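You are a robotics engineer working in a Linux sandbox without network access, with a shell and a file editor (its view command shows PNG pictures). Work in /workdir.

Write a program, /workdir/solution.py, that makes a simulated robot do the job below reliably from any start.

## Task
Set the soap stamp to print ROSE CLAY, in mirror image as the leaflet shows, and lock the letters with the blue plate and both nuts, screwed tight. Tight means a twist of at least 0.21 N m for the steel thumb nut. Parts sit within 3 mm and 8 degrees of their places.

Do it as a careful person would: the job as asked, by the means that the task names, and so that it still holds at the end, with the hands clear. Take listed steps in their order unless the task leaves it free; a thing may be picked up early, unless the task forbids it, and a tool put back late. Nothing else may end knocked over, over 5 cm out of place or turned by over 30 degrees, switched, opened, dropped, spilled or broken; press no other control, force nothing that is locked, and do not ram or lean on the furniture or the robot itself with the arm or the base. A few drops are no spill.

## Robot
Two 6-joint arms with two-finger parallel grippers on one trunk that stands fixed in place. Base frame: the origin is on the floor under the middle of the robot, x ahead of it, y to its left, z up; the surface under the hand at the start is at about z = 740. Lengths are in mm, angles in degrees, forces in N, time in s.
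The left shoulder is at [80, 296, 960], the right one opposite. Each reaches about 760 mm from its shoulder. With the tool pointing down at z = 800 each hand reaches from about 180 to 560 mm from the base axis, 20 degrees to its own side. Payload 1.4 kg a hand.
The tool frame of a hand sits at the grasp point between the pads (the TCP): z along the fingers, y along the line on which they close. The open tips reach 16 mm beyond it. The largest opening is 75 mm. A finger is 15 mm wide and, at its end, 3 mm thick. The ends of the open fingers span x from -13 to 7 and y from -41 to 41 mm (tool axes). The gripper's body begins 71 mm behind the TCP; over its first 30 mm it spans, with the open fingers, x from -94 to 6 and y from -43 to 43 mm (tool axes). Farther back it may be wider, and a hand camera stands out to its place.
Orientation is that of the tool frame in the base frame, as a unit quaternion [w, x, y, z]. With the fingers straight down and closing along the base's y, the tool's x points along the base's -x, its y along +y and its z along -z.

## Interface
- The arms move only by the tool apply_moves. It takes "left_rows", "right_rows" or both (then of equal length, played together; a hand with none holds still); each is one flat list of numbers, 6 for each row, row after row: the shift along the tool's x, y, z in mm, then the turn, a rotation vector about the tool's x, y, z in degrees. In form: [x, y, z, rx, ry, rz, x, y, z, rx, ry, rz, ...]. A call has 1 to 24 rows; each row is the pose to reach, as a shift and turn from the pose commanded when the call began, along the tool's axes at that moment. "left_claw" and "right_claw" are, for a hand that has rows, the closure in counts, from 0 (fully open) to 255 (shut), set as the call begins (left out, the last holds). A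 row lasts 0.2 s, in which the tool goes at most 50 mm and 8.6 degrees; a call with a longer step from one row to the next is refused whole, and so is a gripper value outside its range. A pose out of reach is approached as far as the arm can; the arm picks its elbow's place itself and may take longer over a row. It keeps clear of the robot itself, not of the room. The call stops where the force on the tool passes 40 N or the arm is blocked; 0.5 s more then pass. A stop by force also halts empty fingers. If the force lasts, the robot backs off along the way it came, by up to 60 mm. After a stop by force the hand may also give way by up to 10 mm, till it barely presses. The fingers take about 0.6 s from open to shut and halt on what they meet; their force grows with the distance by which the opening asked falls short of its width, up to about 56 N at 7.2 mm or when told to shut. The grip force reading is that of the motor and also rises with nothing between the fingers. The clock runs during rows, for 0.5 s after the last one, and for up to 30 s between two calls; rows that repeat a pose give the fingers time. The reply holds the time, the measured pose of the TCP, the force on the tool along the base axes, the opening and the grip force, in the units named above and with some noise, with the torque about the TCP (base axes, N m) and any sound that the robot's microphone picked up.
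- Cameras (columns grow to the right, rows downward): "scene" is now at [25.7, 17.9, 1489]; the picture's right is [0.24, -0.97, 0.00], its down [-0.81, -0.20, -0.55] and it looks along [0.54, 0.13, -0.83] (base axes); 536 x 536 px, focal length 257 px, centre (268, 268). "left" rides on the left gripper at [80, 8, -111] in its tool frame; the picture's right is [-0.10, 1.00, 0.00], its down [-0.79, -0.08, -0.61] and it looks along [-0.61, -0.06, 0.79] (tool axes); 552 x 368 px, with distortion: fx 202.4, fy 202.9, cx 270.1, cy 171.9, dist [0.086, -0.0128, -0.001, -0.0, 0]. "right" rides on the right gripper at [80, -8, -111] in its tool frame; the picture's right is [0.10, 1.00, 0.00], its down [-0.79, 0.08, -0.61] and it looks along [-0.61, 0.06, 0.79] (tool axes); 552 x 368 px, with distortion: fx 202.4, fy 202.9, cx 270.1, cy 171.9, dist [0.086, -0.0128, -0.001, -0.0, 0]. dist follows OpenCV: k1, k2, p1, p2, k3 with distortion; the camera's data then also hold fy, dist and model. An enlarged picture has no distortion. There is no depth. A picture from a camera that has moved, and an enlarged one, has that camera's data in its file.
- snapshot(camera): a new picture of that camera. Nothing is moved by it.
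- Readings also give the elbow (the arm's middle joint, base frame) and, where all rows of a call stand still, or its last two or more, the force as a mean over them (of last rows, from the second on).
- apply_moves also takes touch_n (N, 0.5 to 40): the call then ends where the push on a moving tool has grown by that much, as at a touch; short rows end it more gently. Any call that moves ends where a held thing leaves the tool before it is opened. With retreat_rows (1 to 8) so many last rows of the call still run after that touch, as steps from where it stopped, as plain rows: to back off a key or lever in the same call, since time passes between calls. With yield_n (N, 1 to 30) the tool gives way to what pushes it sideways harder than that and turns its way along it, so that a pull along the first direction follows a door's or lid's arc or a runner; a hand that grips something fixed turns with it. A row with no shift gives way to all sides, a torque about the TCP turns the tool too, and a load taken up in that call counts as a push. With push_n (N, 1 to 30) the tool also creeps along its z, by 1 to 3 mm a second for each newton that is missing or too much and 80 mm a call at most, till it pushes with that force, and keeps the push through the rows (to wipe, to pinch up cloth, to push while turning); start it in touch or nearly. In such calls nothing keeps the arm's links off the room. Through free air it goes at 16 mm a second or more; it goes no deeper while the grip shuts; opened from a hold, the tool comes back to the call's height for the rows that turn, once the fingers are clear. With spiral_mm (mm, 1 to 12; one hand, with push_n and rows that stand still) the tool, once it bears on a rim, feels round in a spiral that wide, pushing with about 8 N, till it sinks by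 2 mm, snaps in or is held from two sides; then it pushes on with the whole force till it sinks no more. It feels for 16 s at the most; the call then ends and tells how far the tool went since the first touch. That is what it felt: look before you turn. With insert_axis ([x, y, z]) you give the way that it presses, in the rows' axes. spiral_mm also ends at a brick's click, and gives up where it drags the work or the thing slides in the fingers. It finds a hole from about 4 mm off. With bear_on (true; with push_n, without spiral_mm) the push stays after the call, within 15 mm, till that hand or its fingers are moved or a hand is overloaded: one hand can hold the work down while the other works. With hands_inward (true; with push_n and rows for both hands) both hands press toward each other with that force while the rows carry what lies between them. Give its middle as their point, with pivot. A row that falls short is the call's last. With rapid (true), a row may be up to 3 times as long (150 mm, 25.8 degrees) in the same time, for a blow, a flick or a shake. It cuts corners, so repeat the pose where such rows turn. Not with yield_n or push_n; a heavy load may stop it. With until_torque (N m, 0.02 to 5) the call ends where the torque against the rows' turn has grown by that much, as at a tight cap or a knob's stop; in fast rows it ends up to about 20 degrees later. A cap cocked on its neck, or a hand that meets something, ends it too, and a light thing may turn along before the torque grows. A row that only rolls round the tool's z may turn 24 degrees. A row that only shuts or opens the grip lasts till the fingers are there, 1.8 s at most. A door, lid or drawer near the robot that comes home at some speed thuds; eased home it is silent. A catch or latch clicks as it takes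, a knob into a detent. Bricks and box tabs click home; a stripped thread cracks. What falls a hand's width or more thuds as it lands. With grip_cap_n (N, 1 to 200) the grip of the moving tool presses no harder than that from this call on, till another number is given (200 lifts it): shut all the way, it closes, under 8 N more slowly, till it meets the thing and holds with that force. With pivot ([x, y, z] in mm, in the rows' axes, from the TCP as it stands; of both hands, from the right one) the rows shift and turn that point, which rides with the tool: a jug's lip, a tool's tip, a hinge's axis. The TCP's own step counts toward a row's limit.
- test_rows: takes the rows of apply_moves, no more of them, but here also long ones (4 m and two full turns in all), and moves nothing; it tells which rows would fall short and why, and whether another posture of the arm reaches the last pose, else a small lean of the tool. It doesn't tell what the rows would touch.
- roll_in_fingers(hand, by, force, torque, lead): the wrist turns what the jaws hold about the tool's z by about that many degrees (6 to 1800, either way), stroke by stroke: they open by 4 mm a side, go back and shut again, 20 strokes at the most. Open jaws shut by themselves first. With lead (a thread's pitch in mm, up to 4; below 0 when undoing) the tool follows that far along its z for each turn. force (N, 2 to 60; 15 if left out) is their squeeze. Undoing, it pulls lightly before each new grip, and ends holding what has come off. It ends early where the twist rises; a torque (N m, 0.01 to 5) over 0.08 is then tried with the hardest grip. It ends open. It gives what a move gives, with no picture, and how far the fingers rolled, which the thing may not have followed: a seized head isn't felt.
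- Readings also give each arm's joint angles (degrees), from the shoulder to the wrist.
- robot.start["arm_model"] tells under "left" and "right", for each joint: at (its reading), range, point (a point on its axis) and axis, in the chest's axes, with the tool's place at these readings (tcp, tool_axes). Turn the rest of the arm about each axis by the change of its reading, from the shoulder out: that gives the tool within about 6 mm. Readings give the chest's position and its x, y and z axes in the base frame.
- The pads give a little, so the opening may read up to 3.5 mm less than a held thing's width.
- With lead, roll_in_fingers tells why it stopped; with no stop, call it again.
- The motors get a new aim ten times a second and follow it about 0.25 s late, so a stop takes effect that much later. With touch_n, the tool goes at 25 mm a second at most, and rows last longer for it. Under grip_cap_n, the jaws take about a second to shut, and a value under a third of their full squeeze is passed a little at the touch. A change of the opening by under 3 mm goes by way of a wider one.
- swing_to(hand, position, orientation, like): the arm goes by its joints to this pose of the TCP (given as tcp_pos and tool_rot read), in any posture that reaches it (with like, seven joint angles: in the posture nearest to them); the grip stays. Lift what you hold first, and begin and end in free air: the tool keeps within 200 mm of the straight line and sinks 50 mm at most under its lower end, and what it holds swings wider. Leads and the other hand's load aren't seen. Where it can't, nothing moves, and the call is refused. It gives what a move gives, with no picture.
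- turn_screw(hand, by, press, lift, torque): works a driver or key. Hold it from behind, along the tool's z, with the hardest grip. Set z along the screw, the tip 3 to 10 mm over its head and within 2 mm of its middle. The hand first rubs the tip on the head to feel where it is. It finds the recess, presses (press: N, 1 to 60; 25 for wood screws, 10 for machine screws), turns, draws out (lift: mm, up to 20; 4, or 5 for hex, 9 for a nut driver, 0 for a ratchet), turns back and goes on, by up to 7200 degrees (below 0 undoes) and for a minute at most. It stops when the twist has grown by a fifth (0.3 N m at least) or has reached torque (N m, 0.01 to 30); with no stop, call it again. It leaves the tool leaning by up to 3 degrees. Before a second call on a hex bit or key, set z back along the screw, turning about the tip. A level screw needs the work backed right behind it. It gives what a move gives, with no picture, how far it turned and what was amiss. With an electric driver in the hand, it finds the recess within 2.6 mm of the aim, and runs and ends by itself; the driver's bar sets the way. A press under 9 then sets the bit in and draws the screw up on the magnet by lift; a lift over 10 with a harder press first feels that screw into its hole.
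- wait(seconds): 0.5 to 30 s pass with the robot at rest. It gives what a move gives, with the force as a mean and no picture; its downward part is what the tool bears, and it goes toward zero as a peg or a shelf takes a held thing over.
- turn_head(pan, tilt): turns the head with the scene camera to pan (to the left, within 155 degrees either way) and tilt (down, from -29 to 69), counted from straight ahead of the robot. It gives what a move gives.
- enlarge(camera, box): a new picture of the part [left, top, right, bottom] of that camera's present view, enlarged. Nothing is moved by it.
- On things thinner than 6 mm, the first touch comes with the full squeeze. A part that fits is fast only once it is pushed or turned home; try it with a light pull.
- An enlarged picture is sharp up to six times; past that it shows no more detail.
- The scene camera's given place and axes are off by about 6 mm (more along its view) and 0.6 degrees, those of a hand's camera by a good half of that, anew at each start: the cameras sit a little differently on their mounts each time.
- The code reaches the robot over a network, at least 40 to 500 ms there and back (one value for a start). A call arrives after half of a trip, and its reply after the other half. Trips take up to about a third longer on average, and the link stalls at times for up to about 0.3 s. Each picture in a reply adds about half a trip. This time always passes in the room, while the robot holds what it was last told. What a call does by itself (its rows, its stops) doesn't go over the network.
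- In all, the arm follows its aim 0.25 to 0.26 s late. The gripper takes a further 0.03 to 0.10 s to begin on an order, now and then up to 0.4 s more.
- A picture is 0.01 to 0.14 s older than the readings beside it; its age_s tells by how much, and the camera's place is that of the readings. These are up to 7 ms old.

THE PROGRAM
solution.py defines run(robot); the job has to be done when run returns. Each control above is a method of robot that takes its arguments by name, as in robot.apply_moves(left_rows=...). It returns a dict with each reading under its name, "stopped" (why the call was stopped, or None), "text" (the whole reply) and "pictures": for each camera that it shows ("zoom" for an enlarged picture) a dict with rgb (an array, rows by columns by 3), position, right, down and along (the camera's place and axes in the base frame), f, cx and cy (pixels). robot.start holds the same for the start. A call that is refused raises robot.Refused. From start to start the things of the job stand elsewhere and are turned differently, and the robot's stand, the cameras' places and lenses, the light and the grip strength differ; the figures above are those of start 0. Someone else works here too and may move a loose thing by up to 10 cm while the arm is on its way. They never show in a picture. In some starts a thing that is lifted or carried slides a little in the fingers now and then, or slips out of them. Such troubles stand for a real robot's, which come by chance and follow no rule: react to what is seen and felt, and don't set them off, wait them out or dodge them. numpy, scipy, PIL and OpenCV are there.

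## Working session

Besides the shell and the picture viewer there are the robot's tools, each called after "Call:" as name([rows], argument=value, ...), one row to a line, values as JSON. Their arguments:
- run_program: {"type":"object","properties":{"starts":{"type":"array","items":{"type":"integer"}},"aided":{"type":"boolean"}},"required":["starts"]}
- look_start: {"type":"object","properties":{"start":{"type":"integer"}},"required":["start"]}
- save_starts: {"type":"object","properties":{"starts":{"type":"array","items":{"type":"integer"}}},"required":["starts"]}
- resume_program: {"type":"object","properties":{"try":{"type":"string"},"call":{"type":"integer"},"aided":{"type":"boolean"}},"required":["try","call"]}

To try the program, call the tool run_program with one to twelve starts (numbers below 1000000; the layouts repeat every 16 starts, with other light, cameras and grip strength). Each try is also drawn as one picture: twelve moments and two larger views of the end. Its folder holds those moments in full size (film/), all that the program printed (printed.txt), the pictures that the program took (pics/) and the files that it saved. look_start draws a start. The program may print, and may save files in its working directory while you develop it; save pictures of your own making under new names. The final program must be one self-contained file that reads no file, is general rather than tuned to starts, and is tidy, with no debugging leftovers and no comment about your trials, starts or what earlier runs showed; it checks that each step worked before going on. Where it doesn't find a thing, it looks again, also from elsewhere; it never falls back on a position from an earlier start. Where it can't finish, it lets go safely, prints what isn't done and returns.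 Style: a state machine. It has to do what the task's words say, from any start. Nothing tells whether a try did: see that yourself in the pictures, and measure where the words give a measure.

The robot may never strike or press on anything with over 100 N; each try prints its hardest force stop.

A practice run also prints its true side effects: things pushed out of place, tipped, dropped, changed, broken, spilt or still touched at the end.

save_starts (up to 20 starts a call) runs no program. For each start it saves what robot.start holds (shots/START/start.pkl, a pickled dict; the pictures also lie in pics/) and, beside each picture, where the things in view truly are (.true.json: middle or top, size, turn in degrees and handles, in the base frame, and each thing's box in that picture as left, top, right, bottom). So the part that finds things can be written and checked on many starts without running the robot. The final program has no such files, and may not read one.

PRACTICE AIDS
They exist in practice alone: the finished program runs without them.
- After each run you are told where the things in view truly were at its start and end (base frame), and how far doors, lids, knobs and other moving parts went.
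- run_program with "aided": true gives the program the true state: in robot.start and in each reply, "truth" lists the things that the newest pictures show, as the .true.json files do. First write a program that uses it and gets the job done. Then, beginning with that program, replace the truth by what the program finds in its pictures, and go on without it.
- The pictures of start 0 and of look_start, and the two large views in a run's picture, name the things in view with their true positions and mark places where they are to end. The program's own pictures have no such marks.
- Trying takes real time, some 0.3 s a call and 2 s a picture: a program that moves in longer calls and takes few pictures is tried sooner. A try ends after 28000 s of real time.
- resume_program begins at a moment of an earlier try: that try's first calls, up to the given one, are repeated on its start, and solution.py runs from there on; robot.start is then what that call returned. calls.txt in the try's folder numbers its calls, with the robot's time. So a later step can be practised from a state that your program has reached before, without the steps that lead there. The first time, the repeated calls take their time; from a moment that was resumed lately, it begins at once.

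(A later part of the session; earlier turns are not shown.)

```bash
cd /workdir && cat src/c_parts.py src/d_arm.py
```

```text
# ---------------------------------------------------------------- the parts
# Each part's frame has its origin in the middle of its underside. The holder's red strip lies at its -y.

TABLE = 740.0
HOLDER_TOP, POCKET_DEPTH, STUD_X, STUD_TOP = 23.0, 12.0, 72.0, 37.0
FOOT_TOP, BLOCK_TOP, LETTER_TOP, PLATE_TOP, NUT_TOP, REST_TOP = 12.0, 29.3, 31.0, 6.0, 18.0, 16.0
POCKETS = {letter: np.array([28.5 - 19.0 * i, y]) for word, y in (('ROSE', 17.0), ('CLAY', -17.0))
           for i, letter in enumerate(word)}
FINGER = ((15.5, -6, 2.7), (-11, -25, 7.5), (-46, -55, 22), (-71, -94, 24))  # z, least x and thickness


def holder_shape():
    s, z = Shape(), HOLDER_TOP
    for centre in POCKETS.values():
        for out, along, reach, half in ((X, Y, 7.3, 9.3), (Y, X, 9.3, 7.3)):
            for side in (out, -out):
                for flare, drop, view in ((0.0, 0.7, dict(seen=-side)), (0.45, 0.0, dict(unseen=-side))):
                    middle = np.r_[centre, z - drop] + (reach + flare) * side
                    s.line(middle - half * along, middle + half * along, -side, DARK, pitch=4, tag=10+(drop>0), **view)
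    for a in (1, -1):
        s.line((a * 92, -38, z), (a * 92, 38, z), -a * X, ANY, pitch=4, tag=1)
        s.line((a * 92, -38, z), (a * 33, -38, z), Y, ANY, pitch=5, tag=2)
        s.line((a * 30, -32, z + 2), (a * 30, -38, z + 2), -a * X, RED, unseen=a * X, tag=30)
    s.line((-92, 38, z), (92, 38, z), -Y, ANY, pitch=5, tag=3)
    s.line((-30, -32, z + 2), (30, -32, z + 2), -Y, RED, unseen=Y, tag=31)
    s.line((-30, -32, z), (30, -32, z), Z, RED, seen=Y, tag=33)
    s.line((-30, -38, z + 2), (30, -38, z + 2), Y, RED, unseen=-Y, tag=32)
    return s.done()


def block_shape(with_step=False):
    s, fine = Shape(), dict(pitch=1.5, trim=1.0)
    s.frame((0, 0, BLOCK_TOP), 6.52, 6.52, 1, DARK, tag=1, **fine)
    for a in (1, -1):
        for out, along, reach, half in ((a * X, Y, 6.85, 8.85), (a * Y, X, 8.85, 6.85)):
            ends = [reach * out + b * half * along + 0.2 * Z for b in (1, -1)]
            s.line(*ends, Z, BRASS, seen=out, unseen=-Z, tag=2, **fine)
            s.line(*ends, -out, BRASS, seen=-Z, unseen=out, tag=3, **fine)
            if with_step:
                s.line(*(end + (FOOT_TOP - 0.2) * Z for end in ends), -Z, ANY, seen=out, weight=2, **fine)
            ends = [6.85 * (out + b * along) + (BLOCK_TOP - 0.2) * Z for b in (1, -1)]
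            s.line(*ends, -Z, BRASS, seen=out, unseen=Z, tag=4, **fine)
        for b in (1, -1):
            for wide, low, high in ((8.85, 0, FOOT_TOP), (6.85, FOOT_TOP + 5, BLOCK_TOP)):
                ends = (a * 6.85, b * wide, low), (a * 6.85, b * wide, high)
                s.line(*ends, -b * Y, BRASS, seen=a * X, unseen=b * Y, tag=5+(low>0), **fine)
                s.line(*ends, -a * X, BRASS, seen=b * Y, unseen=a * X, tag=7+(low>0), **fine)
    return s.done()


def plate_shape(s=None, base=0.0):
    s, z = s or Shape(), base + PLATE_TOP
    for a in (1, -1):
        for height, view, into_x, into_y in ((z, 'unseen', -a * X, -a * Y), (base + 0.4, 'seen', Z, Z)):
            s.line((a * 88, -29, height), (a * 88, 29, height), into_x, BLUE, pitch=4, tag=1+10*(height<1), **{view: a * X})
            s.line((-88, a * 29, height), (88, a * 29, height), into_y, BLUE, pitch=4, tag=2+10*(height<1), **{view: a * Y})
        s.frame((0, a * 17, z), 37, 7.45, -1, BLUE, pitch=4, tag=3)
        s.ring((a * STUD_X, 0, z), 4.65, -1, BLUE, 12, tag=4)
    return s.done()


def rim_shape():
    """What shows of the holder with the plate on it."""
    s, z = Shape(), HOLDER_TOP
    for a in (1, -1):
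        s.line((a * 92, -38, z), (a * 92, 38, z), -a * X, ANY, seen=(a * .87, 0, .5), pitch=4, tag=21)
        s.line((a * 92, -38, z), (a * 33, -38, z), Y, ANY, seen=(0, -.6, .8), pitch=4, tag=22)
    s.line((-92, 38, z), (92, 38, z), -Y, ANY, seen=(0, .6, .8), pitch=4, tag=23)
    s.line((-30, -38, z + 2), (30, -38, z + 2), Y, RED, unseen=-Y, tag=32)
    return s.done()


def nut_shape():
    s = Shape()
    s.ring((0, 0, NUT_TOP), 13.7, 1, ANY, 40, tag=1)
    s.ring((0, 0, NUT_TOP), 4.41, -1, ANY, 20, tag=2)
    return s.done()


def fallen_nut_shape():
    """The knurled body, and the collar on its underside."""
    s = Shape()
    for z, face, rim in ((NUT_TOP, Z, NUT_TOP), (0, -Z, 5.3)):
        s.ring((0, 0, rim), 13.7, 1, ANY, 30, seen=face)
        s.ring((0, 0, z), 4.41, -1, ANY, 16, seen=face)
    s.ring((0, 0, 0), 9.6, 1, ANY, 16, seen=-Z, weight=0.5)
    for a in range(0, 360, 12):
        before, out, after = (turn(Z, a + d)[:3, 0] for d in (-6, 0, 6))
        s.line(14.1 * out + 6.5 * Z, 14.1 * out + 17 * Z, -out, ANY, seen=before + 0.03 * out, unseen=after, pitch=2)
        for radius, z, face, seen in ((14, 17.3, Z, out), (14, 6.2, -Z, out), (9.6, 0, -Z, out - 1.5 * Z)):
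            s.line(radius * before + z * Z, radius * after + z * Z, -face, ANY, seen=seen, unseen=face, trim=0)
    return s.done()


def finger_shape(opening):
    """The fingers as the hand's camera sees them, in the tool's frame."""
    s, h = Shape(), opening / 2
    for a in (1, -1):
        s.line((6.8, a * (h + 3.27), 11.6), (6.8, a * (h + 7.01), -9.4), -a * Y, DARK, seen=X, pitch=2, trim=0)
        s.line((6.8, a * (h + 8.83), -15.4), (6.8, a * (h + 15.47), -31.4), -a * Y, DARK, seen=X, pitch=2, trim=0)
        s.line((-8.7, a * h, 11.6), (-24.2, a * h, -10.4), a * Y, DARK, seen=-a * Y, pitch=3, trim=0)
        s.line((6.8, a * (h + .6), 14.6), (6.8, a * (h + 2), 14.6), -Z, DARK, seen=X, pitch=.7, trim=0, weight=4)
    return s.done()


def finger_hulls(opening):
    """Convex pieces of the two fingers, in the tool's frame."""
    cuts = [[(x, y, z) for x in (back, 7) for y in (opening / 2, opening / 2 + thick)] for z, back, thick in FINGER]
    return [np.array(a + b) * (1, side, 1) for a, b in zip(cuts, cuts[1:]) for side in (1, -1)]


SHAPES = {'holder': holder_shape(), 'block': block_shape(), 'plate': plate_shape(), 'nut': nut_shape(),
          'rim': rim_shape(), 'covered': plate_shape(rim_shape(), HOLDER_TOP),
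          'fallen block': block_shape(True), 'fallen nut': fallen_nut_shape(), 'fallen plate': plate_shape()}
LYING = {'block': [shift(z=height) @ turn(Y, lean) @ turn(Z, roll) @ shift(z=-15) for height, lean, roll in (
             (6.85, 90, 0), (8.45, 96.6, 90), (6.85, 90, 180), (8.45, 96.6, 270))],
         'nut': [shift(z=14.1) @ turn(Y, 90) @ shift(z=-11.5)], 'plate': []}
UPSIDE_DOWN = {'block': shift(z=LETTER_TOP) @ turn(Y, 180), 'nut': shift(z=NUT_TOP) @ turn(Y, 180)}


# ---------------------------------------------------------------- kinematics

JOINT_LIMITS = np.array([[-148, 173], [-88, 118], [24, 175], [-88, 88], [2, 178], [-118, 118]], float)
UPPER_ARM, FOREARM, FOREARM_BEND = 264.0, np.hypot(245, 60), np.degrees(np.arctan2(60, 245))
WRIST_LINK, TCP_IN_WRIST = 74.0, np.array([44.0, 0.0, 166.3])
JOINT_STIFFNESS = np.array([80, 75, 75, 12, 11, 10])  # N m per radian


def forward(side, q):
    """The tool's pose at these joint angles; side is 1 for the left arm and -1 for the right one."""
    return (shift(60, 300 * side, 960) @ turn(Z, -side * q[0]) @ shift(x=20) @ turn(Y, q[1]) @ shift(z=UPPER_ARM)
            @ turn(Y, q[2] - 90) @ shift(245, 0, 60) @ turn(Y, q[3] + 90) @ shift(z=WRIST_LINK)
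            @ turn(X, side * (90 - q[4])) @ turn(Z, -side * q[5]) @ shift(*TCP_IN_WRIST))


def joints_for(side, T):
    """Joint angles for a tool pose, or None where it lies too far away."""
    wrist = T[:3, 3] - T[:3, :3] @ TCP_IN_WRIST - (60, 300 * side, 960)
    azimuth = np.arctan2(wrist[1], wrist[0])
    out, across = np.array([np.cos(azimuth), np.sin(azimuth), 0]), np.array([-np.sin(azimuth), np.cos(azimuth), 0])
    along = T[:3, 2]
    lean, pitch = np.arcsin(np.clip(along @ across, -1, 1)), np.arctan2(-along[2], along @ out)
    ahead, up = wrist @ out - WRIST_LINK * np.cos(pitch) - 20, wrist[2] + WRIST_LINK * np.sin(pitch)
    span = np.hypot(ahead, up)
    if not 20 < span < UPPER_ARM + FOREARM:
        return None
    shoulder = np.arctan2(ahead, up) - np.arccos((UPPER_ARM ** 2 + span ** 2 - FOREARM ** 2) / (2 * UPPER_ARM * span))
    elbow = np.arccos((span ** 2 - UPPER_ARM ** 2 - FOREARM ** 2) / (2 * UPPER_ARM * FOREARM)) + np.radians(FOREARM_BEND)
    unrolled = -(out * np.sin(pitch) + Z * np.cos(pitch))
    roll = np.arctan2(T[:3, 0] @ np.cross(along, unrolled), T[:3, 0] @ unrolled)
    return np.degrees([-side * azimuth, shoulder, elbow, pitch - shoulder - elbow + np.pi / 2,
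                       np.pi / 2 + side * lean, -side * roll])


def joint_room(side, T):
    """How many degrees the nearest joint is from its end at this pose; below zero when out of reach."""
    q = joints_for(side, T)
    return -99.0 if q is None else min((q - JOINT_LIMITS[:, 0]).min(), (JOINT_LIMITS[:, 1] - q).min())


def pressing(side, T, force):
    """The aim at which the soft joints put this force on whatever keeps the tool at the pose."""
    q = joints_for(side, T)
    if q is None:
        return T
    levers = np.array([forward(side, q + d)[:3, 3] - T[:3, 3] for d in 0.1 * np.eye(6)]) / 1000 / np.radians(0.1)
    return forward(side, q + np.degrees(levers @ force / JOINT_STIFFNESS))


def downward(yaw, tilt=0.0):
    """Fingers down, closing across the heading yaw, and leaning so that they point that way by tilt."""
    return turn(Z, yaw) @ turn(Y, 180 - tilt)


def between(A, B, share):
    step = twist(inv(A) @ B)
    return A @ untwist(step * share)


# ---------------------------------------------------------------- an arm

class Trouble(Exception):
    """A step did not go as it should."""


class Link:
    """The robot's controls together with the latest readings."""

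    def __init__(self, robot):
        self.robot, self.readings = robot, robot.start
        START.append(robot.start)  # DEV

    def __call__(self, control, **arguments):
        reply = getattr(self.robot, control)(**arguments)
        LOG.append((control, arguments, reply))  # DEV
        if 'clock' in reply:
            self.readings = reply
        return reply


def camera_pose(picture):
    u, _, v = np.linalg.svd(np.c_[picture['right'], picture['down'], picture['along']])
    return pose(picture['position'], u @ v)


def table_colour(picture):
    """The commonest bright, slightly warm colour of a picture."""
    rgb = np.asarray(picture['rgb'], np.float32)[::3, ::3].reshape(-1, 3)
    bright = rgb[rgb.sum(1) > 0.75 * np.percentile(rgb.sum(1), 75)]
    bright = bright[bright.max(1) < 250] if (bright.max(1) < 250).sum() > 50 else bright
    return np.median(bright / bright.mean(1, keepdims=True), 0) * np.median(bright.mean(1))


class Errors:
    """How far the tool truly lies from its reading: a Gaussian process over offsets of the joints, of the
    base and of the hand, and a rest that changes slowly from pose to pose."""

    REST = np.array([4, 4, 2.5, .2, .2, .2])

    def __init__(self, side):
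        self.side, self.seen = side, []
        self.offsets, self.places, self.weights = np.zeros(24), np.zeros((0, 12)), np.zeros((0, 6))

    def features(self, T):
        wrist, shoulder = T[:3, 3] - T[:3, :3] @ TCP_IN_WRIST, np.array([60, 300 * self.side, 960])
        out = unit((wrist - shoulder) * (1, 1, 0))
        across = np.array([-out[1], out[0], 0])
        link = unit(T[:3, 2] - across * (T[:3, 2] @ across))
        axes = np.array([Z, across, across, across, np.cross(across, link), T[:3, 2]]) * np.c_[[.8, .8, .8, 2, 2, 2]]
        hinges = np.array([shoulder, shoulder, shoulder + UPPER_ARM * Z, wrist - WRIST_LINK * link, wrist, wrist])
        columns = np.zeros((4, 6, 6))
        columns[0] = np.c_[np.radians(np.cross(axes, T[:3, 3] - hinges)), axes]
        for block, (frame, mm, degrees) in zip(columns[1:], ((np.eye(3), 5, .4), (T[:3, :3].T, 1.5, .5),
                                                             (np.array([out, across, Z]), 5, 1.5))):
            block[:3, :3], block[3:, 3:] = mm * frame, degrees * frame
        return columns.reshape(24, 6).T, np.r_[T[:3, 3] / 120, T[:3, :3].ravel() / 1.2]

    def add(self, reading, error, spread):
        self.seen = self.seen[-59:] + [(*self.features(reading), error, spread)]
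        linear, self.places, errors, spreads = (np.array(column) for column in zip(*self.seen))
        linear, nearness = linear.reshape(-1, 24), np.exp(-.5 * norm(self.places[:, None] - self.places) ** 2)
        K = linear @ linear.T + np.kron(nearness, np.diag(self.REST)) + block_diag(*spreads)
        weights = np.linalg.solve(K, errors.ravel())
        self.offsets, self.weights = linear.T @ weights, weights.reshape(-1, 6)

    def at(self, reading):
        linear, place = self.features(reading)
        return linear @ self.offsets + self.REST * (np.exp(-.5 * norm(self.places - place) ** 2) @ self.weights)


class Arm:
    """One arm. Its poses are true ones: the readings put right by what its camera has seen."""

    def __init__(self, link, name):
        self.link, self.name, self.side = link, name, 1 if name == 'left' else -1
        picture = link('snapshot', camera=name)['pictures'][name]
        self.lens = picture['f'], np.array([picture['cx'], picture['cy']]), np.array(picture['rgb'].shape[1::-1])
        self.mount = inv(self.reading) @ camera_pose(picture)
        self.white = table_colour(picture)
        self.aim, self.adrift = self.reading, True
        self.errors = Errors(self.side)
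        self.parked_at, self.fingers_found = None, False

    def read(self, what):
        return self.link.readings[f'{self.name}_{what}']

    @property
    def reading(self):
        w, x, y, z = self.read('tool_rot')
        return pose(self.read('tcp_pos'), Rotation.from_quat([x, y, z, w]).as_matrix())

    @property
    def opening(self):
        return self.read('opening')

    @property
    def joints(self):
        return np.delete(self.read('joint angles'), 2)

    def true_pose(self, reading):
        error = self.errors.at(reading)
        return pose(reading[:3, 3] + error[:3], turn(error[3:])[:3, :3] @ reading[:3, :3])

    def reading_for(self, T):
        reading = T
        for _ in range(2):
            error = self.errors.at(reading)
            reading = pose(T[:3, 3] - error[:3], turn(-error[3:])[:3, :3] @ T[:3, :3])
        return reading

    @property
    def tool(self):
        return self.true_pose(self.reading)

    def learn(self, fit, known, doubt):
        """A part seen at the fit's pose is known to lie elsewhere, give or take the doubt along its axes."""
        reading, tool = self.reading, known @ inv(fit.T) @ self.tool
        axes, lever = known[:3, :3], tool[:3, 3] - known[:3, 3]
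        effect = np.block([[axes, np.radians(np.cross(axes.T, lever).T)], [np.zeros((3, 3)), axes]])
        spread = 4 * np.linalg.inv(fit.information + 1e-3 * np.eye(6)) + np.diag(np.square(doubt))
        say('   innovation', np.r_[tool[:3, 3] - self.tool[:3, 3], twist(tool @ inv(self.tool))[3:]])  # DEV
        self.errors.add(reading, np.r_[tool[:3, 3] - reading[:3, 3], twist(tool @ inv(reading))[3:]],
                        effect @ spread @ effect.T)

    def play(self, aims, opening=None, **options):
        """Run through these aims (in terms of the readings), one row each or as many as the step needs."""
        degrees = 21.0 if options.get('rapid') else 8.2
        aims = [row for A, B in zip([self.aim] + aims, aims) for row in self.line(A, B, 48.0, degrees)]
        if opening is not None:
            options[f'{self.name}_claw'] = int(round(np.clip(255 * (1 - opening / 75), 0, 255)))
        self.parked_at = None
        for part in np.array_split(np.arange(len(aims)), -(-len(aims) // 24)):
            rows = [float(v) for i in part for v in twist(inv(self.aim) @ aims[i])]
            reply = self.link('apply_moves', **{f'{self.name}_rows': rows}, **options)
            self.aim = aims[part[-1]]
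            trace(self, reply)  # DEV
            if 'out of reach' in reply['text']: say('REACH', reply['text'][reply['text'].index('out of reach'):][:130])  # DEV
            self.adrift |= bool(reply['stopped']) or 'out of reach' in reply['text']
            if reply['stopped']:
                self.aim = self.reading
                if 'until_torque' in options and 'torque' in reply['stopped']:
                    break
                raise Trouble(reply['stopped'])
        return reply

    def anchor(self):
        """A stop or a pose out of reach shifts the robot's aim. Set it anew, to where the tool is."""
        self.aim = self.reading
        with contextlib.suppress(self.link.robot.Refused):
            self.adrift = bool(self.link('swing_to', hand=self.name, position=self.read('tcp_pos'),
                                         orientation=self.read('tool_rot'), like=self.read('joint angles'))['stopped'])
        say('   anchor', self.adrift, twist(inv(self.aim) @ self.reading))  # DEV

    def off(self, aim):
        return norm(self.reading[:3, 3] - aim[:3, 3])

    def line(self, start, end, step=45.0, degrees=8.0):
        size = twist(inv(start) @ end)
        count = int(max(1, np.ceil(norm(size[:3]) / step), np.ceil(norm(size[3:]) / degrees)))
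        return [between(start, end, (i + 1) / count) for i in range(count)]

    def raised(self, T, height):
        """The pose at no less than this height, drawn in toward the shoulder as far as the joints need."""
        T = shift(z=max(0.0, height - T[2, 3])) @ T
        inward = unit(((60, 300 * self.side, 0) - T[:3, 3]) * (1, 1, 0))
        drawn = [shift(*(inward * d)) @ T for d in range(0, 200, 3)]
        return next((P for P in drawn if joint_room(self.side, P) > 0.5), T)

    def arc(self, start, end, height):
        """Rows from one pose to another by way of the joints, no lower than this height."""
        a, b = joints_for(self.side, start), joints_for(self.side, end)
        if a is None or b is None:
            return self.line(start, end)
        fine = [self.raised(forward(self.side, a + (b - a) * s), height) for s in np.linspace(0, 1, 61)]
        sizes = np.array([twist(inv(A) @ B) for A, B in zip(fine, fine[1:])])
        effort = np.r_[0, np.cumsum(np.maximum(norm(sizes[:, :3]) / 44, norm(sizes[:, 3:]) / 7.7) + 1e-6)]
        count = int(np.ceil(effort[-1]))
        at = np.interp(np.arange(1, count) * effort[-1] / count, effort, np.arange(61))
        return [between(fine[int(i)], fine[int(i) + 1], i % 1) for i in at] + [end]

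    def travel(self, T, height, rest=2, **options):
        """Up to this height, across and down to the pose."""
        end = self.reading_for(T)
        above = [self.raised(P, height) for P in (self.aim, end)]
        aims = [above[0]] * 2 * bool(above[0][2, 3] > self.aim[2, 3] + 1) + self.arc(above[0], above[1], height)
        if above[1][2, 3] > end[2, 3] + 1:
            aims += [above[1], end]
        self.play(aims + [end] * rest, **options)
        if self.adrift or self.off(end) > 12:
            self.anchor()
            self.play([end] * 3)
        if self.off(end) > 20:
            raise Trouble('the hand does not get there')

    @property
    def lag(self):
        """How far the aim lies beyond where the tool has come to rest."""
        return (self.aim[:3, 3] - self.reading[:3, 3]).clip(-6, 6)

    def descend(self, T, tolerance=2.2):
        """Across and straight down to the pose, making up for the lag; how far off the tool ends."""
        end = self.reading_for(T)
        for attempt in range(3):
            goal = shift(*self.lag) @ end
            above = self.raised(goal, self.aim[2, 3])
            aims = [self.aim] + [above] * 2 * (attempt == 0)
            self.play(aims[1:] + self.line(aims[-1], goal, 12) + [goal])
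            if self.off(end) < tolerance:
                break
        return self.off(end)

    def touch_down(self):
        """Sink until the tool bears on something, as it shows by staying behind."""
        for _ in range(3):
            high = self.reading
            self.play([shift(z=-down) @ self.aim for down in (3, 6, 9, 9)])
            if self.reading[2, 3] > self.aim[2, 3] + 5 and self.reading[2, 3] > high[2, 3] - 5:
                break

    def rise(self, height, opening=None, **options):
        """Set the jaws, if told to, and then go straight up to this height."""
        low, high = self.raised(self.aim, min(height, self.aim[2, 3] + 20)), self.raised(self.aim, height)
        wait = [self.aim] * (0 if opening is None else 3)
        self.play(wait + self.line(self.aim, low, 10) + [high, high], opening, **options)
        if self.adrift:
            self.anchor()

    def slacken(self):
        """Stop pushing."""
        if self.adrift:
            self.anchor()
        elif self.off(self.aim) > 5:
            self.play([self.reading] * 2)

    def look(self, points, margin=8, hide_fingers=True):
        """An enlarged picture of the place where these points lie."""
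        f, centre, size = self.lens
        seen = carry(inv(self.tool @ self.mount), points)
        pixels = f * seen[:, :2] / np.maximum(seen[:, 2:], 30) + centre
        low, high = np.maximum(pixels.min(0) - margin, 0), np.minimum(pixels.max(0) + margin, size)
        half = np.clip(((high - low) / size).max(), 1 / 6, 0.9) * size / 2
        middle = np.clip((low + high) / 2, half, size - half)
        box = [int(v) for v in np.r_[middle - half, middle + half].round()]
        picture = self.link('enlarge', camera=self.name, box=box)['pictures']['zoom']
        view = View(picture, self.tool @ self.mount, self.white)
        for hull in finger_hulls(self.opening) if hide_fingers else []:
            view.hide(carry(self.tool, hull))
        return view

    def find_fingers(self):
        """Put right where the camera sits on the hand, by its picture of the open fingers."""
        shape, tool = finger_shape(self.opening), self.tool
        view = self.look(carry(tool, shape.at), 14, hide_fingers=False)
        sight = self.mount[:3, 2]
        found = search_edges(view, shape, [tool @ shift(*(sight * d)) for d in range(-10, 7, 2)], 45)
        fit = fit_edges([view], shape, found[0][1], [8, 8, 8, .05, .05, .05], prior=tool)
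        say('fingers', self.name, twist(inv(tool) @ fit.T), fit.support)  # DEV
        if fit.support > 0.6:
            self.mount, self.fingers_found = inv(fit.T) @ view.camera, True
```

```bash
cd /workdir && cat src/e_find.py
```

```text
# ---------------------------------------------------------------- letters

def bow(x, y, half_x, half_y, start, end):
    a = np.radians(np.linspace(start, end, 14))
    return list(zip(x + half_x * np.cos(a), y + half_y * np.sin(a)))


STEM = [(3.7, -4.6), (3.7, 4.6)]
STROKES = {  # as they look from above: mirrored
    'R': [STEM + bow(-1.2, 2.3, 2.5, 2.3, 90, 270) + [(3.7, 0)], [(0, 0), (-3.6, -4.6)]],
    'O': [bow(0, 0, 3.7, 4.6, 0, 180) + bow(0, 0, 3.7, 4.6, 180, 360)],
    'S': [bow(0, 2.3, 3.7, 2.3, 150, -90) + bow(0, -2.3, 3.7, 2.3, 90, 330)],
    'E': [[(-3.5, -4.6)] + STEM + [(-3.5, 4.6)], [(3.7, 0), (-2, 0)]],
    'C': [bow(0, 0, 3.7, 4.6, -138, 138)],
    'L': [[(-3.5, -4.6)] + STEM],
    'A': [[(-3.7, -4.6), (0, 4.6), (3.7, -4.6)], [(-2.4, -1.5), (2.4, -1.5)]],
    'Y': [[(-3.7, 4.6), (0, 0), (3.7, 4.6)], [(0, 0), (0, -4.6)]],
    'K': [STEM, [(3.7, -.8), (-3.5, 4.6)], [(1.3, 1), (-3.5, -4.6)]],
    'T': [[(-3.7, 4.6), (3.7, 4.6)], [(0, 4.6), (0, -4.6)]]}


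def read_letter(view, T, slack=1):
    """How well each letter, at each quarter turn, matches the top of a block within the slack of this pose."""
    scale, level = 4, (BLOCK_TOP + LETTER_TOP) / 2
    x, y = np.meshgrid(*[np.arange(-(6 + slack) * scale, (6 + slack) * scale + 1) / scale] * 2)
    seen = view.sample(view.project(carry(T, np.dstack([x, y, 0 * x + level])))).mean(2)
    seen = np.minimum(seen, np.percentile(seen[np.maximum(abs(x), abs(y)) <= 6], 85))
    sight = (inv(T) @ view.camera)[:3, 3] - level * Z
    smear, blur = 0.85 * sight[:2] / max(sight[2], 0.4 * norm(sight)), max(0.8, 0.8 * scale * norm(sight) / view.f)
    scores = {}
    for (letter, strokes), quarter in itertools.product(STROKES.items(), range(4)):
        drawn = np.zeros((49, 49), np.float32)
        for stroke, side in itertools.product(strokes, (-1, 0, 1)):
            points = np.array(stroke) @ turn(Z, 90 * quarter)[:2, :2].T + side * smear
            cv2.polylines(drawn, [(16 * (points * scale + 24)).round().astype(np.int32)], False, 1, 8, shift=4)
        drawn = cv2.GaussianBlur(drawn, (0, 0), blur)
        scores[letter, quarter] = float(cv2.matchTemplate(seen, drawn, cv2.TM_CCOEFF_NORMED).max())
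    return scores


def shows_letter(view, T, letter, slack, least, margin):
    """Whether this letter, the right way round, is on top of a block at this pose."""
    scores = read_letter(view, T, slack)
    say('   letter', letter, scores[letter, 0], max(scores, key=scores.get), max(scores.values()), 'brass')  # DEV
    return scores[letter, 0] > max(least, max(scores.values()) - margin)


def pale_strokes(view, T, letter):
    """Whether the letter's strokes have the colour of type, and not that of the holder."""
    strokes = [np.linspace(stroke[:-1], stroke[1:], 4).reshape(-1, 2) for stroke in STROKES[letter]]
    r, g, b = view.sample(view.project(carry(T, [(*point, LETTER_TOP) for point in np.vstack(strokes)]))).mean(0)
    return r > b and g > 0.25


# ---------------------------------------------------------------- the table as a whole

AREA = np.array([[190.0, -450.0], [770.0, 620.0]])
FLAT = [8, 8, .3, .2, .2, 15]


def in_area(place):
    return bool(((place[:2] > AREA[0]) & (place[:2] < AREA[1])).all())


def overview(link):
    """One sharp picture of the table, put together from enlarged parts of the scene camera's view."""
    link('turn_head', pan=4, tilt=58)
    wide = link('snapshot', camera='scene')['pictures']['scene']
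    f, low, size = 1400.0, np.array([-0.70, -0.26]), (1876, 924)

    def spread(picture, image):
        zoom = f / picture['f']
        offset = -low * f - 0.5 - zoom * (np.array([picture['cx'], picture['cy']]) - 0.5)
        return cv2.warpAffine(np.float32(image), np.c_[zoom * np.eye(2), offset], size)

    whole = spread(wide, wide['rgb'])
    for v, u in itertools.product((-0.07, 0.21), (-0.51, -0.19, 0.13, 0.45)):
        box = np.array([u - .19, v - .19, u + .19, v + .19]) * wide['f'] + [wide['cx'], wide['cy']] * 2
        tile = link('enlarge', camera='scene', box=[int(b) for b in box.round()])['pictures']['zoom']
        rgb, share = spread(tile, tile['rgb']), np.zeros(tile['rgb'].shape[:2], np.float32)
        share[20:-20, 20:-20] = 1
        share = spread(tile, cv2.blur(share, (31, 31)))[..., None]
        inside = share[..., 0] > 0.99
        whole += share * (rgb * np.median((whole[inside][::9] + 1) / (rgb[inside][::9] + 1), 0) - whole)
    view = View(dict(rgb=whole, f=f, cx=-low[0] * f, cy=-low[1] * f), camera_pose(wide), 1.0)
    table = np.array([(x, y, TABLE) for x in range(280, 660, 10) for y in range(-300, 500, 10)])
    view.rgb /= np.median(view.sample(view.project(table)), 0)
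    return view


def footprint(view, pixels, z):
    """The middle, length and heading of the smallest rectangle round these pixels, laid on this level."""
    middle, sides, angle = cv2.minAreaRect(np.float32(view.on_level(pixels, z)[:, :2]))
    return np.array(middle), max(sides), angle if sides[0] >= sides[1] else angle + 90


def best_fit(view, shape, guesses, reach, spread, keep=2):
    """Search from these guesses, as far as the reach (pixels), and fit; the best fit."""
    view = view.around(np.vstack([carry(T, shape.at) for T in guesses]), reach + 25)
    found = search_edges(view, shape, guesses, reach, blur=max(1.0, min(3.0, reach / 20)))
    fits = [fit_edges([view], shape, T, spread, prior=resting(view, T, guess)) for _, T, guess in found[:keep]]
    return max(fits, key=lambda fit: fit.support, default=Fit(guesses[0], 0.0, 0, np.zeros((6, 6))))


def resting(view, T, like):
    """The pose moved along the line of sight until it is as high as the other one."""
    sight = T[:3, 3] - view.camera[:3, 3]
    return shift(*(sight * (like[2, 3] - T[2, 3]) / min(sight[2], -1.0))) @ T


def find_holder(view, guesses):
    guesses = [[T] for T in guesses]
    for pixels in blobs(view.coloured(RED), 150)[:6]:
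        middle, length, heading = footprint(view, pixels, TABLE + HOLDER_TOP + 2)
        if 20 < length < 80 and in_area(middle):
            guesses += [[flat(*middle, TABLE, heading + half) @ shift(y=35)] for half in (0, 180)]
    fits = [best_fit(view, SHAPES[kind], g, 40, [8, 8, 10, .6, .6, 5]) for g in guesses for kind in ('holder', 'covered')]
    return max(fits, key=lambda fit: fit.support, default=None)


def find_plate(view):
    fits = []
    for pixels in blobs(view.coloured(BLUE), 2000)[:4]:
        middle, length, heading = footprint(view, pixels, TABLE + REST_TOP + PLATE_TOP)
        if length > 120 and in_area(middle):
            guesses = [flat(*middle, TABLE + REST_TOP, heading + d) for d in (-4, 0, 4)]
            fits.append(best_fit(view, SHAPES['plate'], guesses, 30, [8, 8, 20, 3, 3, 5], keep=4))
    return max(fits, key=lambda fit: fit.support, default=None)


def find_blocks(view):
    """The poses of the blocks that stand on the table, with their letters' scores; they are then hidden."""
    found = []
    for _ in range(3):
        for pixels in blobs(view.coloured(BRASS), 200):
            middle = view.on_level(pixels, TABLE + 11).mean(0)
            if not in_area(middle) or len(pixels) > 9000:
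                continue
            guesses = [flat(*middle[:2], TABLE, yaw) for yaw in range(0, 180, 15)]
            fit = best_fit(view, SHAPES['block'], guesses, 12 + len(pixels) / 100, FLAT, keep=3)
            scores = read_letter(view, fit.T)
            if fit.support > 0.45 and max(scores.values()) > 0.6:
                found.append((levelled(fit.T, TABLE), scores))
                view.hide(carry(fit.T, corners((-9, -10, 0), (9, 10, LETTER_TOP))))
    return found


def find_nuts(view, level):
    """Fits of what looks like a nut that lies flat on this level, the best first."""
    x, y = np.meshgrid(*(np.arange(*ends) for ends in AREA.T), indexing='ij')
    at = view.project(np.dstack([x, y, 0 * x + level + NUT_TOP]))
    plan = np.log(cv2.GaussianBlur(view.sample(at), (0, 0), 0.8) + 0.1)
    slopes, free = np.gradient(plan, axis=(0, 1)), view.shows(at)
    rings = np.zeros((2,) + x.shape, np.float32)
    for a in np.radians(np.arange(0, 360, 15)):
        across = free * norm(slopes[0] * np.cos(a) + slopes[1] * np.sin(a))
        for ring, radius in zip(rings, (13.7, 4.4)):
            ring += np.roll(across / (across + 0.12), [-round(radius * np.cos(a)), -round(radius * np.sin(a))], (0, 1))
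    score, fits = rings.prod(0), []
    for _ in range(8):
        i, j = np.unravel_index(score.argmax(), score.shape)
        fit = fit_edges([view], SHAPES['nut'], shift(x[i, j], y[i, j], level), [3, 3, .3, .2, .2, .01], reaches=(3, 2, 2))
        fits += [(score[i, j] * fit.support, fit)] if fit.support > 0.82 and fit.count > 30 else []
        score[np.hypot(x - x[i, j], y - y[i, j]) < 20] = 0
    return [fit for _, fit in sorted(fits, key=lambda f: -f[0])]


def find_strays(view, kind, supports):
    """Fits of the blocks or nuts that lie anyhow, on the table or on one of the supports; the best first."""
    def merit(fit):
        if kind == 'block' and tilt_of(fit.T) < 25:
            return fit.support + (0.3 if max(read_letter(view, fit.T).values()) > 0.68 else -1.0)
        return fit.support - 0.2 * (kind == 'block' and tilt_of(fit.T) > 135)

    found = []
    for pixels in blobs(view.coloured(BRASS) if kind == 'block' else view.unlike_ground(), 250)[:12]:
        level = max([TABLE] + [part.top for part in supports if part.covers(view.on_level(pixels, part.top + 8).mean(0))])
        middle = view.on_level(pixels, level + 9).mean(0)
        scale = view.f / carry(inv(view.camera), middle)[2]
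        if in_area(middle) and 60 < len(pixels) / scale ** 2 < 2300:
            postures = LYING[kind][:2] + [UPSIDE_DOWN[kind], np.eye(4)]
            fits = [best_fit(view, SHAPES['fallen ' + kind], [flat(*middle[:2], level, yaw) @ posture for yaw in range(0, 360, 15)],
                             9 * scale, [3, 3, 3, 6, 6, 6], keep=4) for posture in postures]
            say('   stray', kind, middle, np.array([fit.support for fit in fits]), np.array([merit(fit) for fit in fits]))  # DEV
            found += [max(fits, key=merit)]
    return sorted((fit for fit in found if fit.support > 0.5), key=lambda fit: -fit.support)
```

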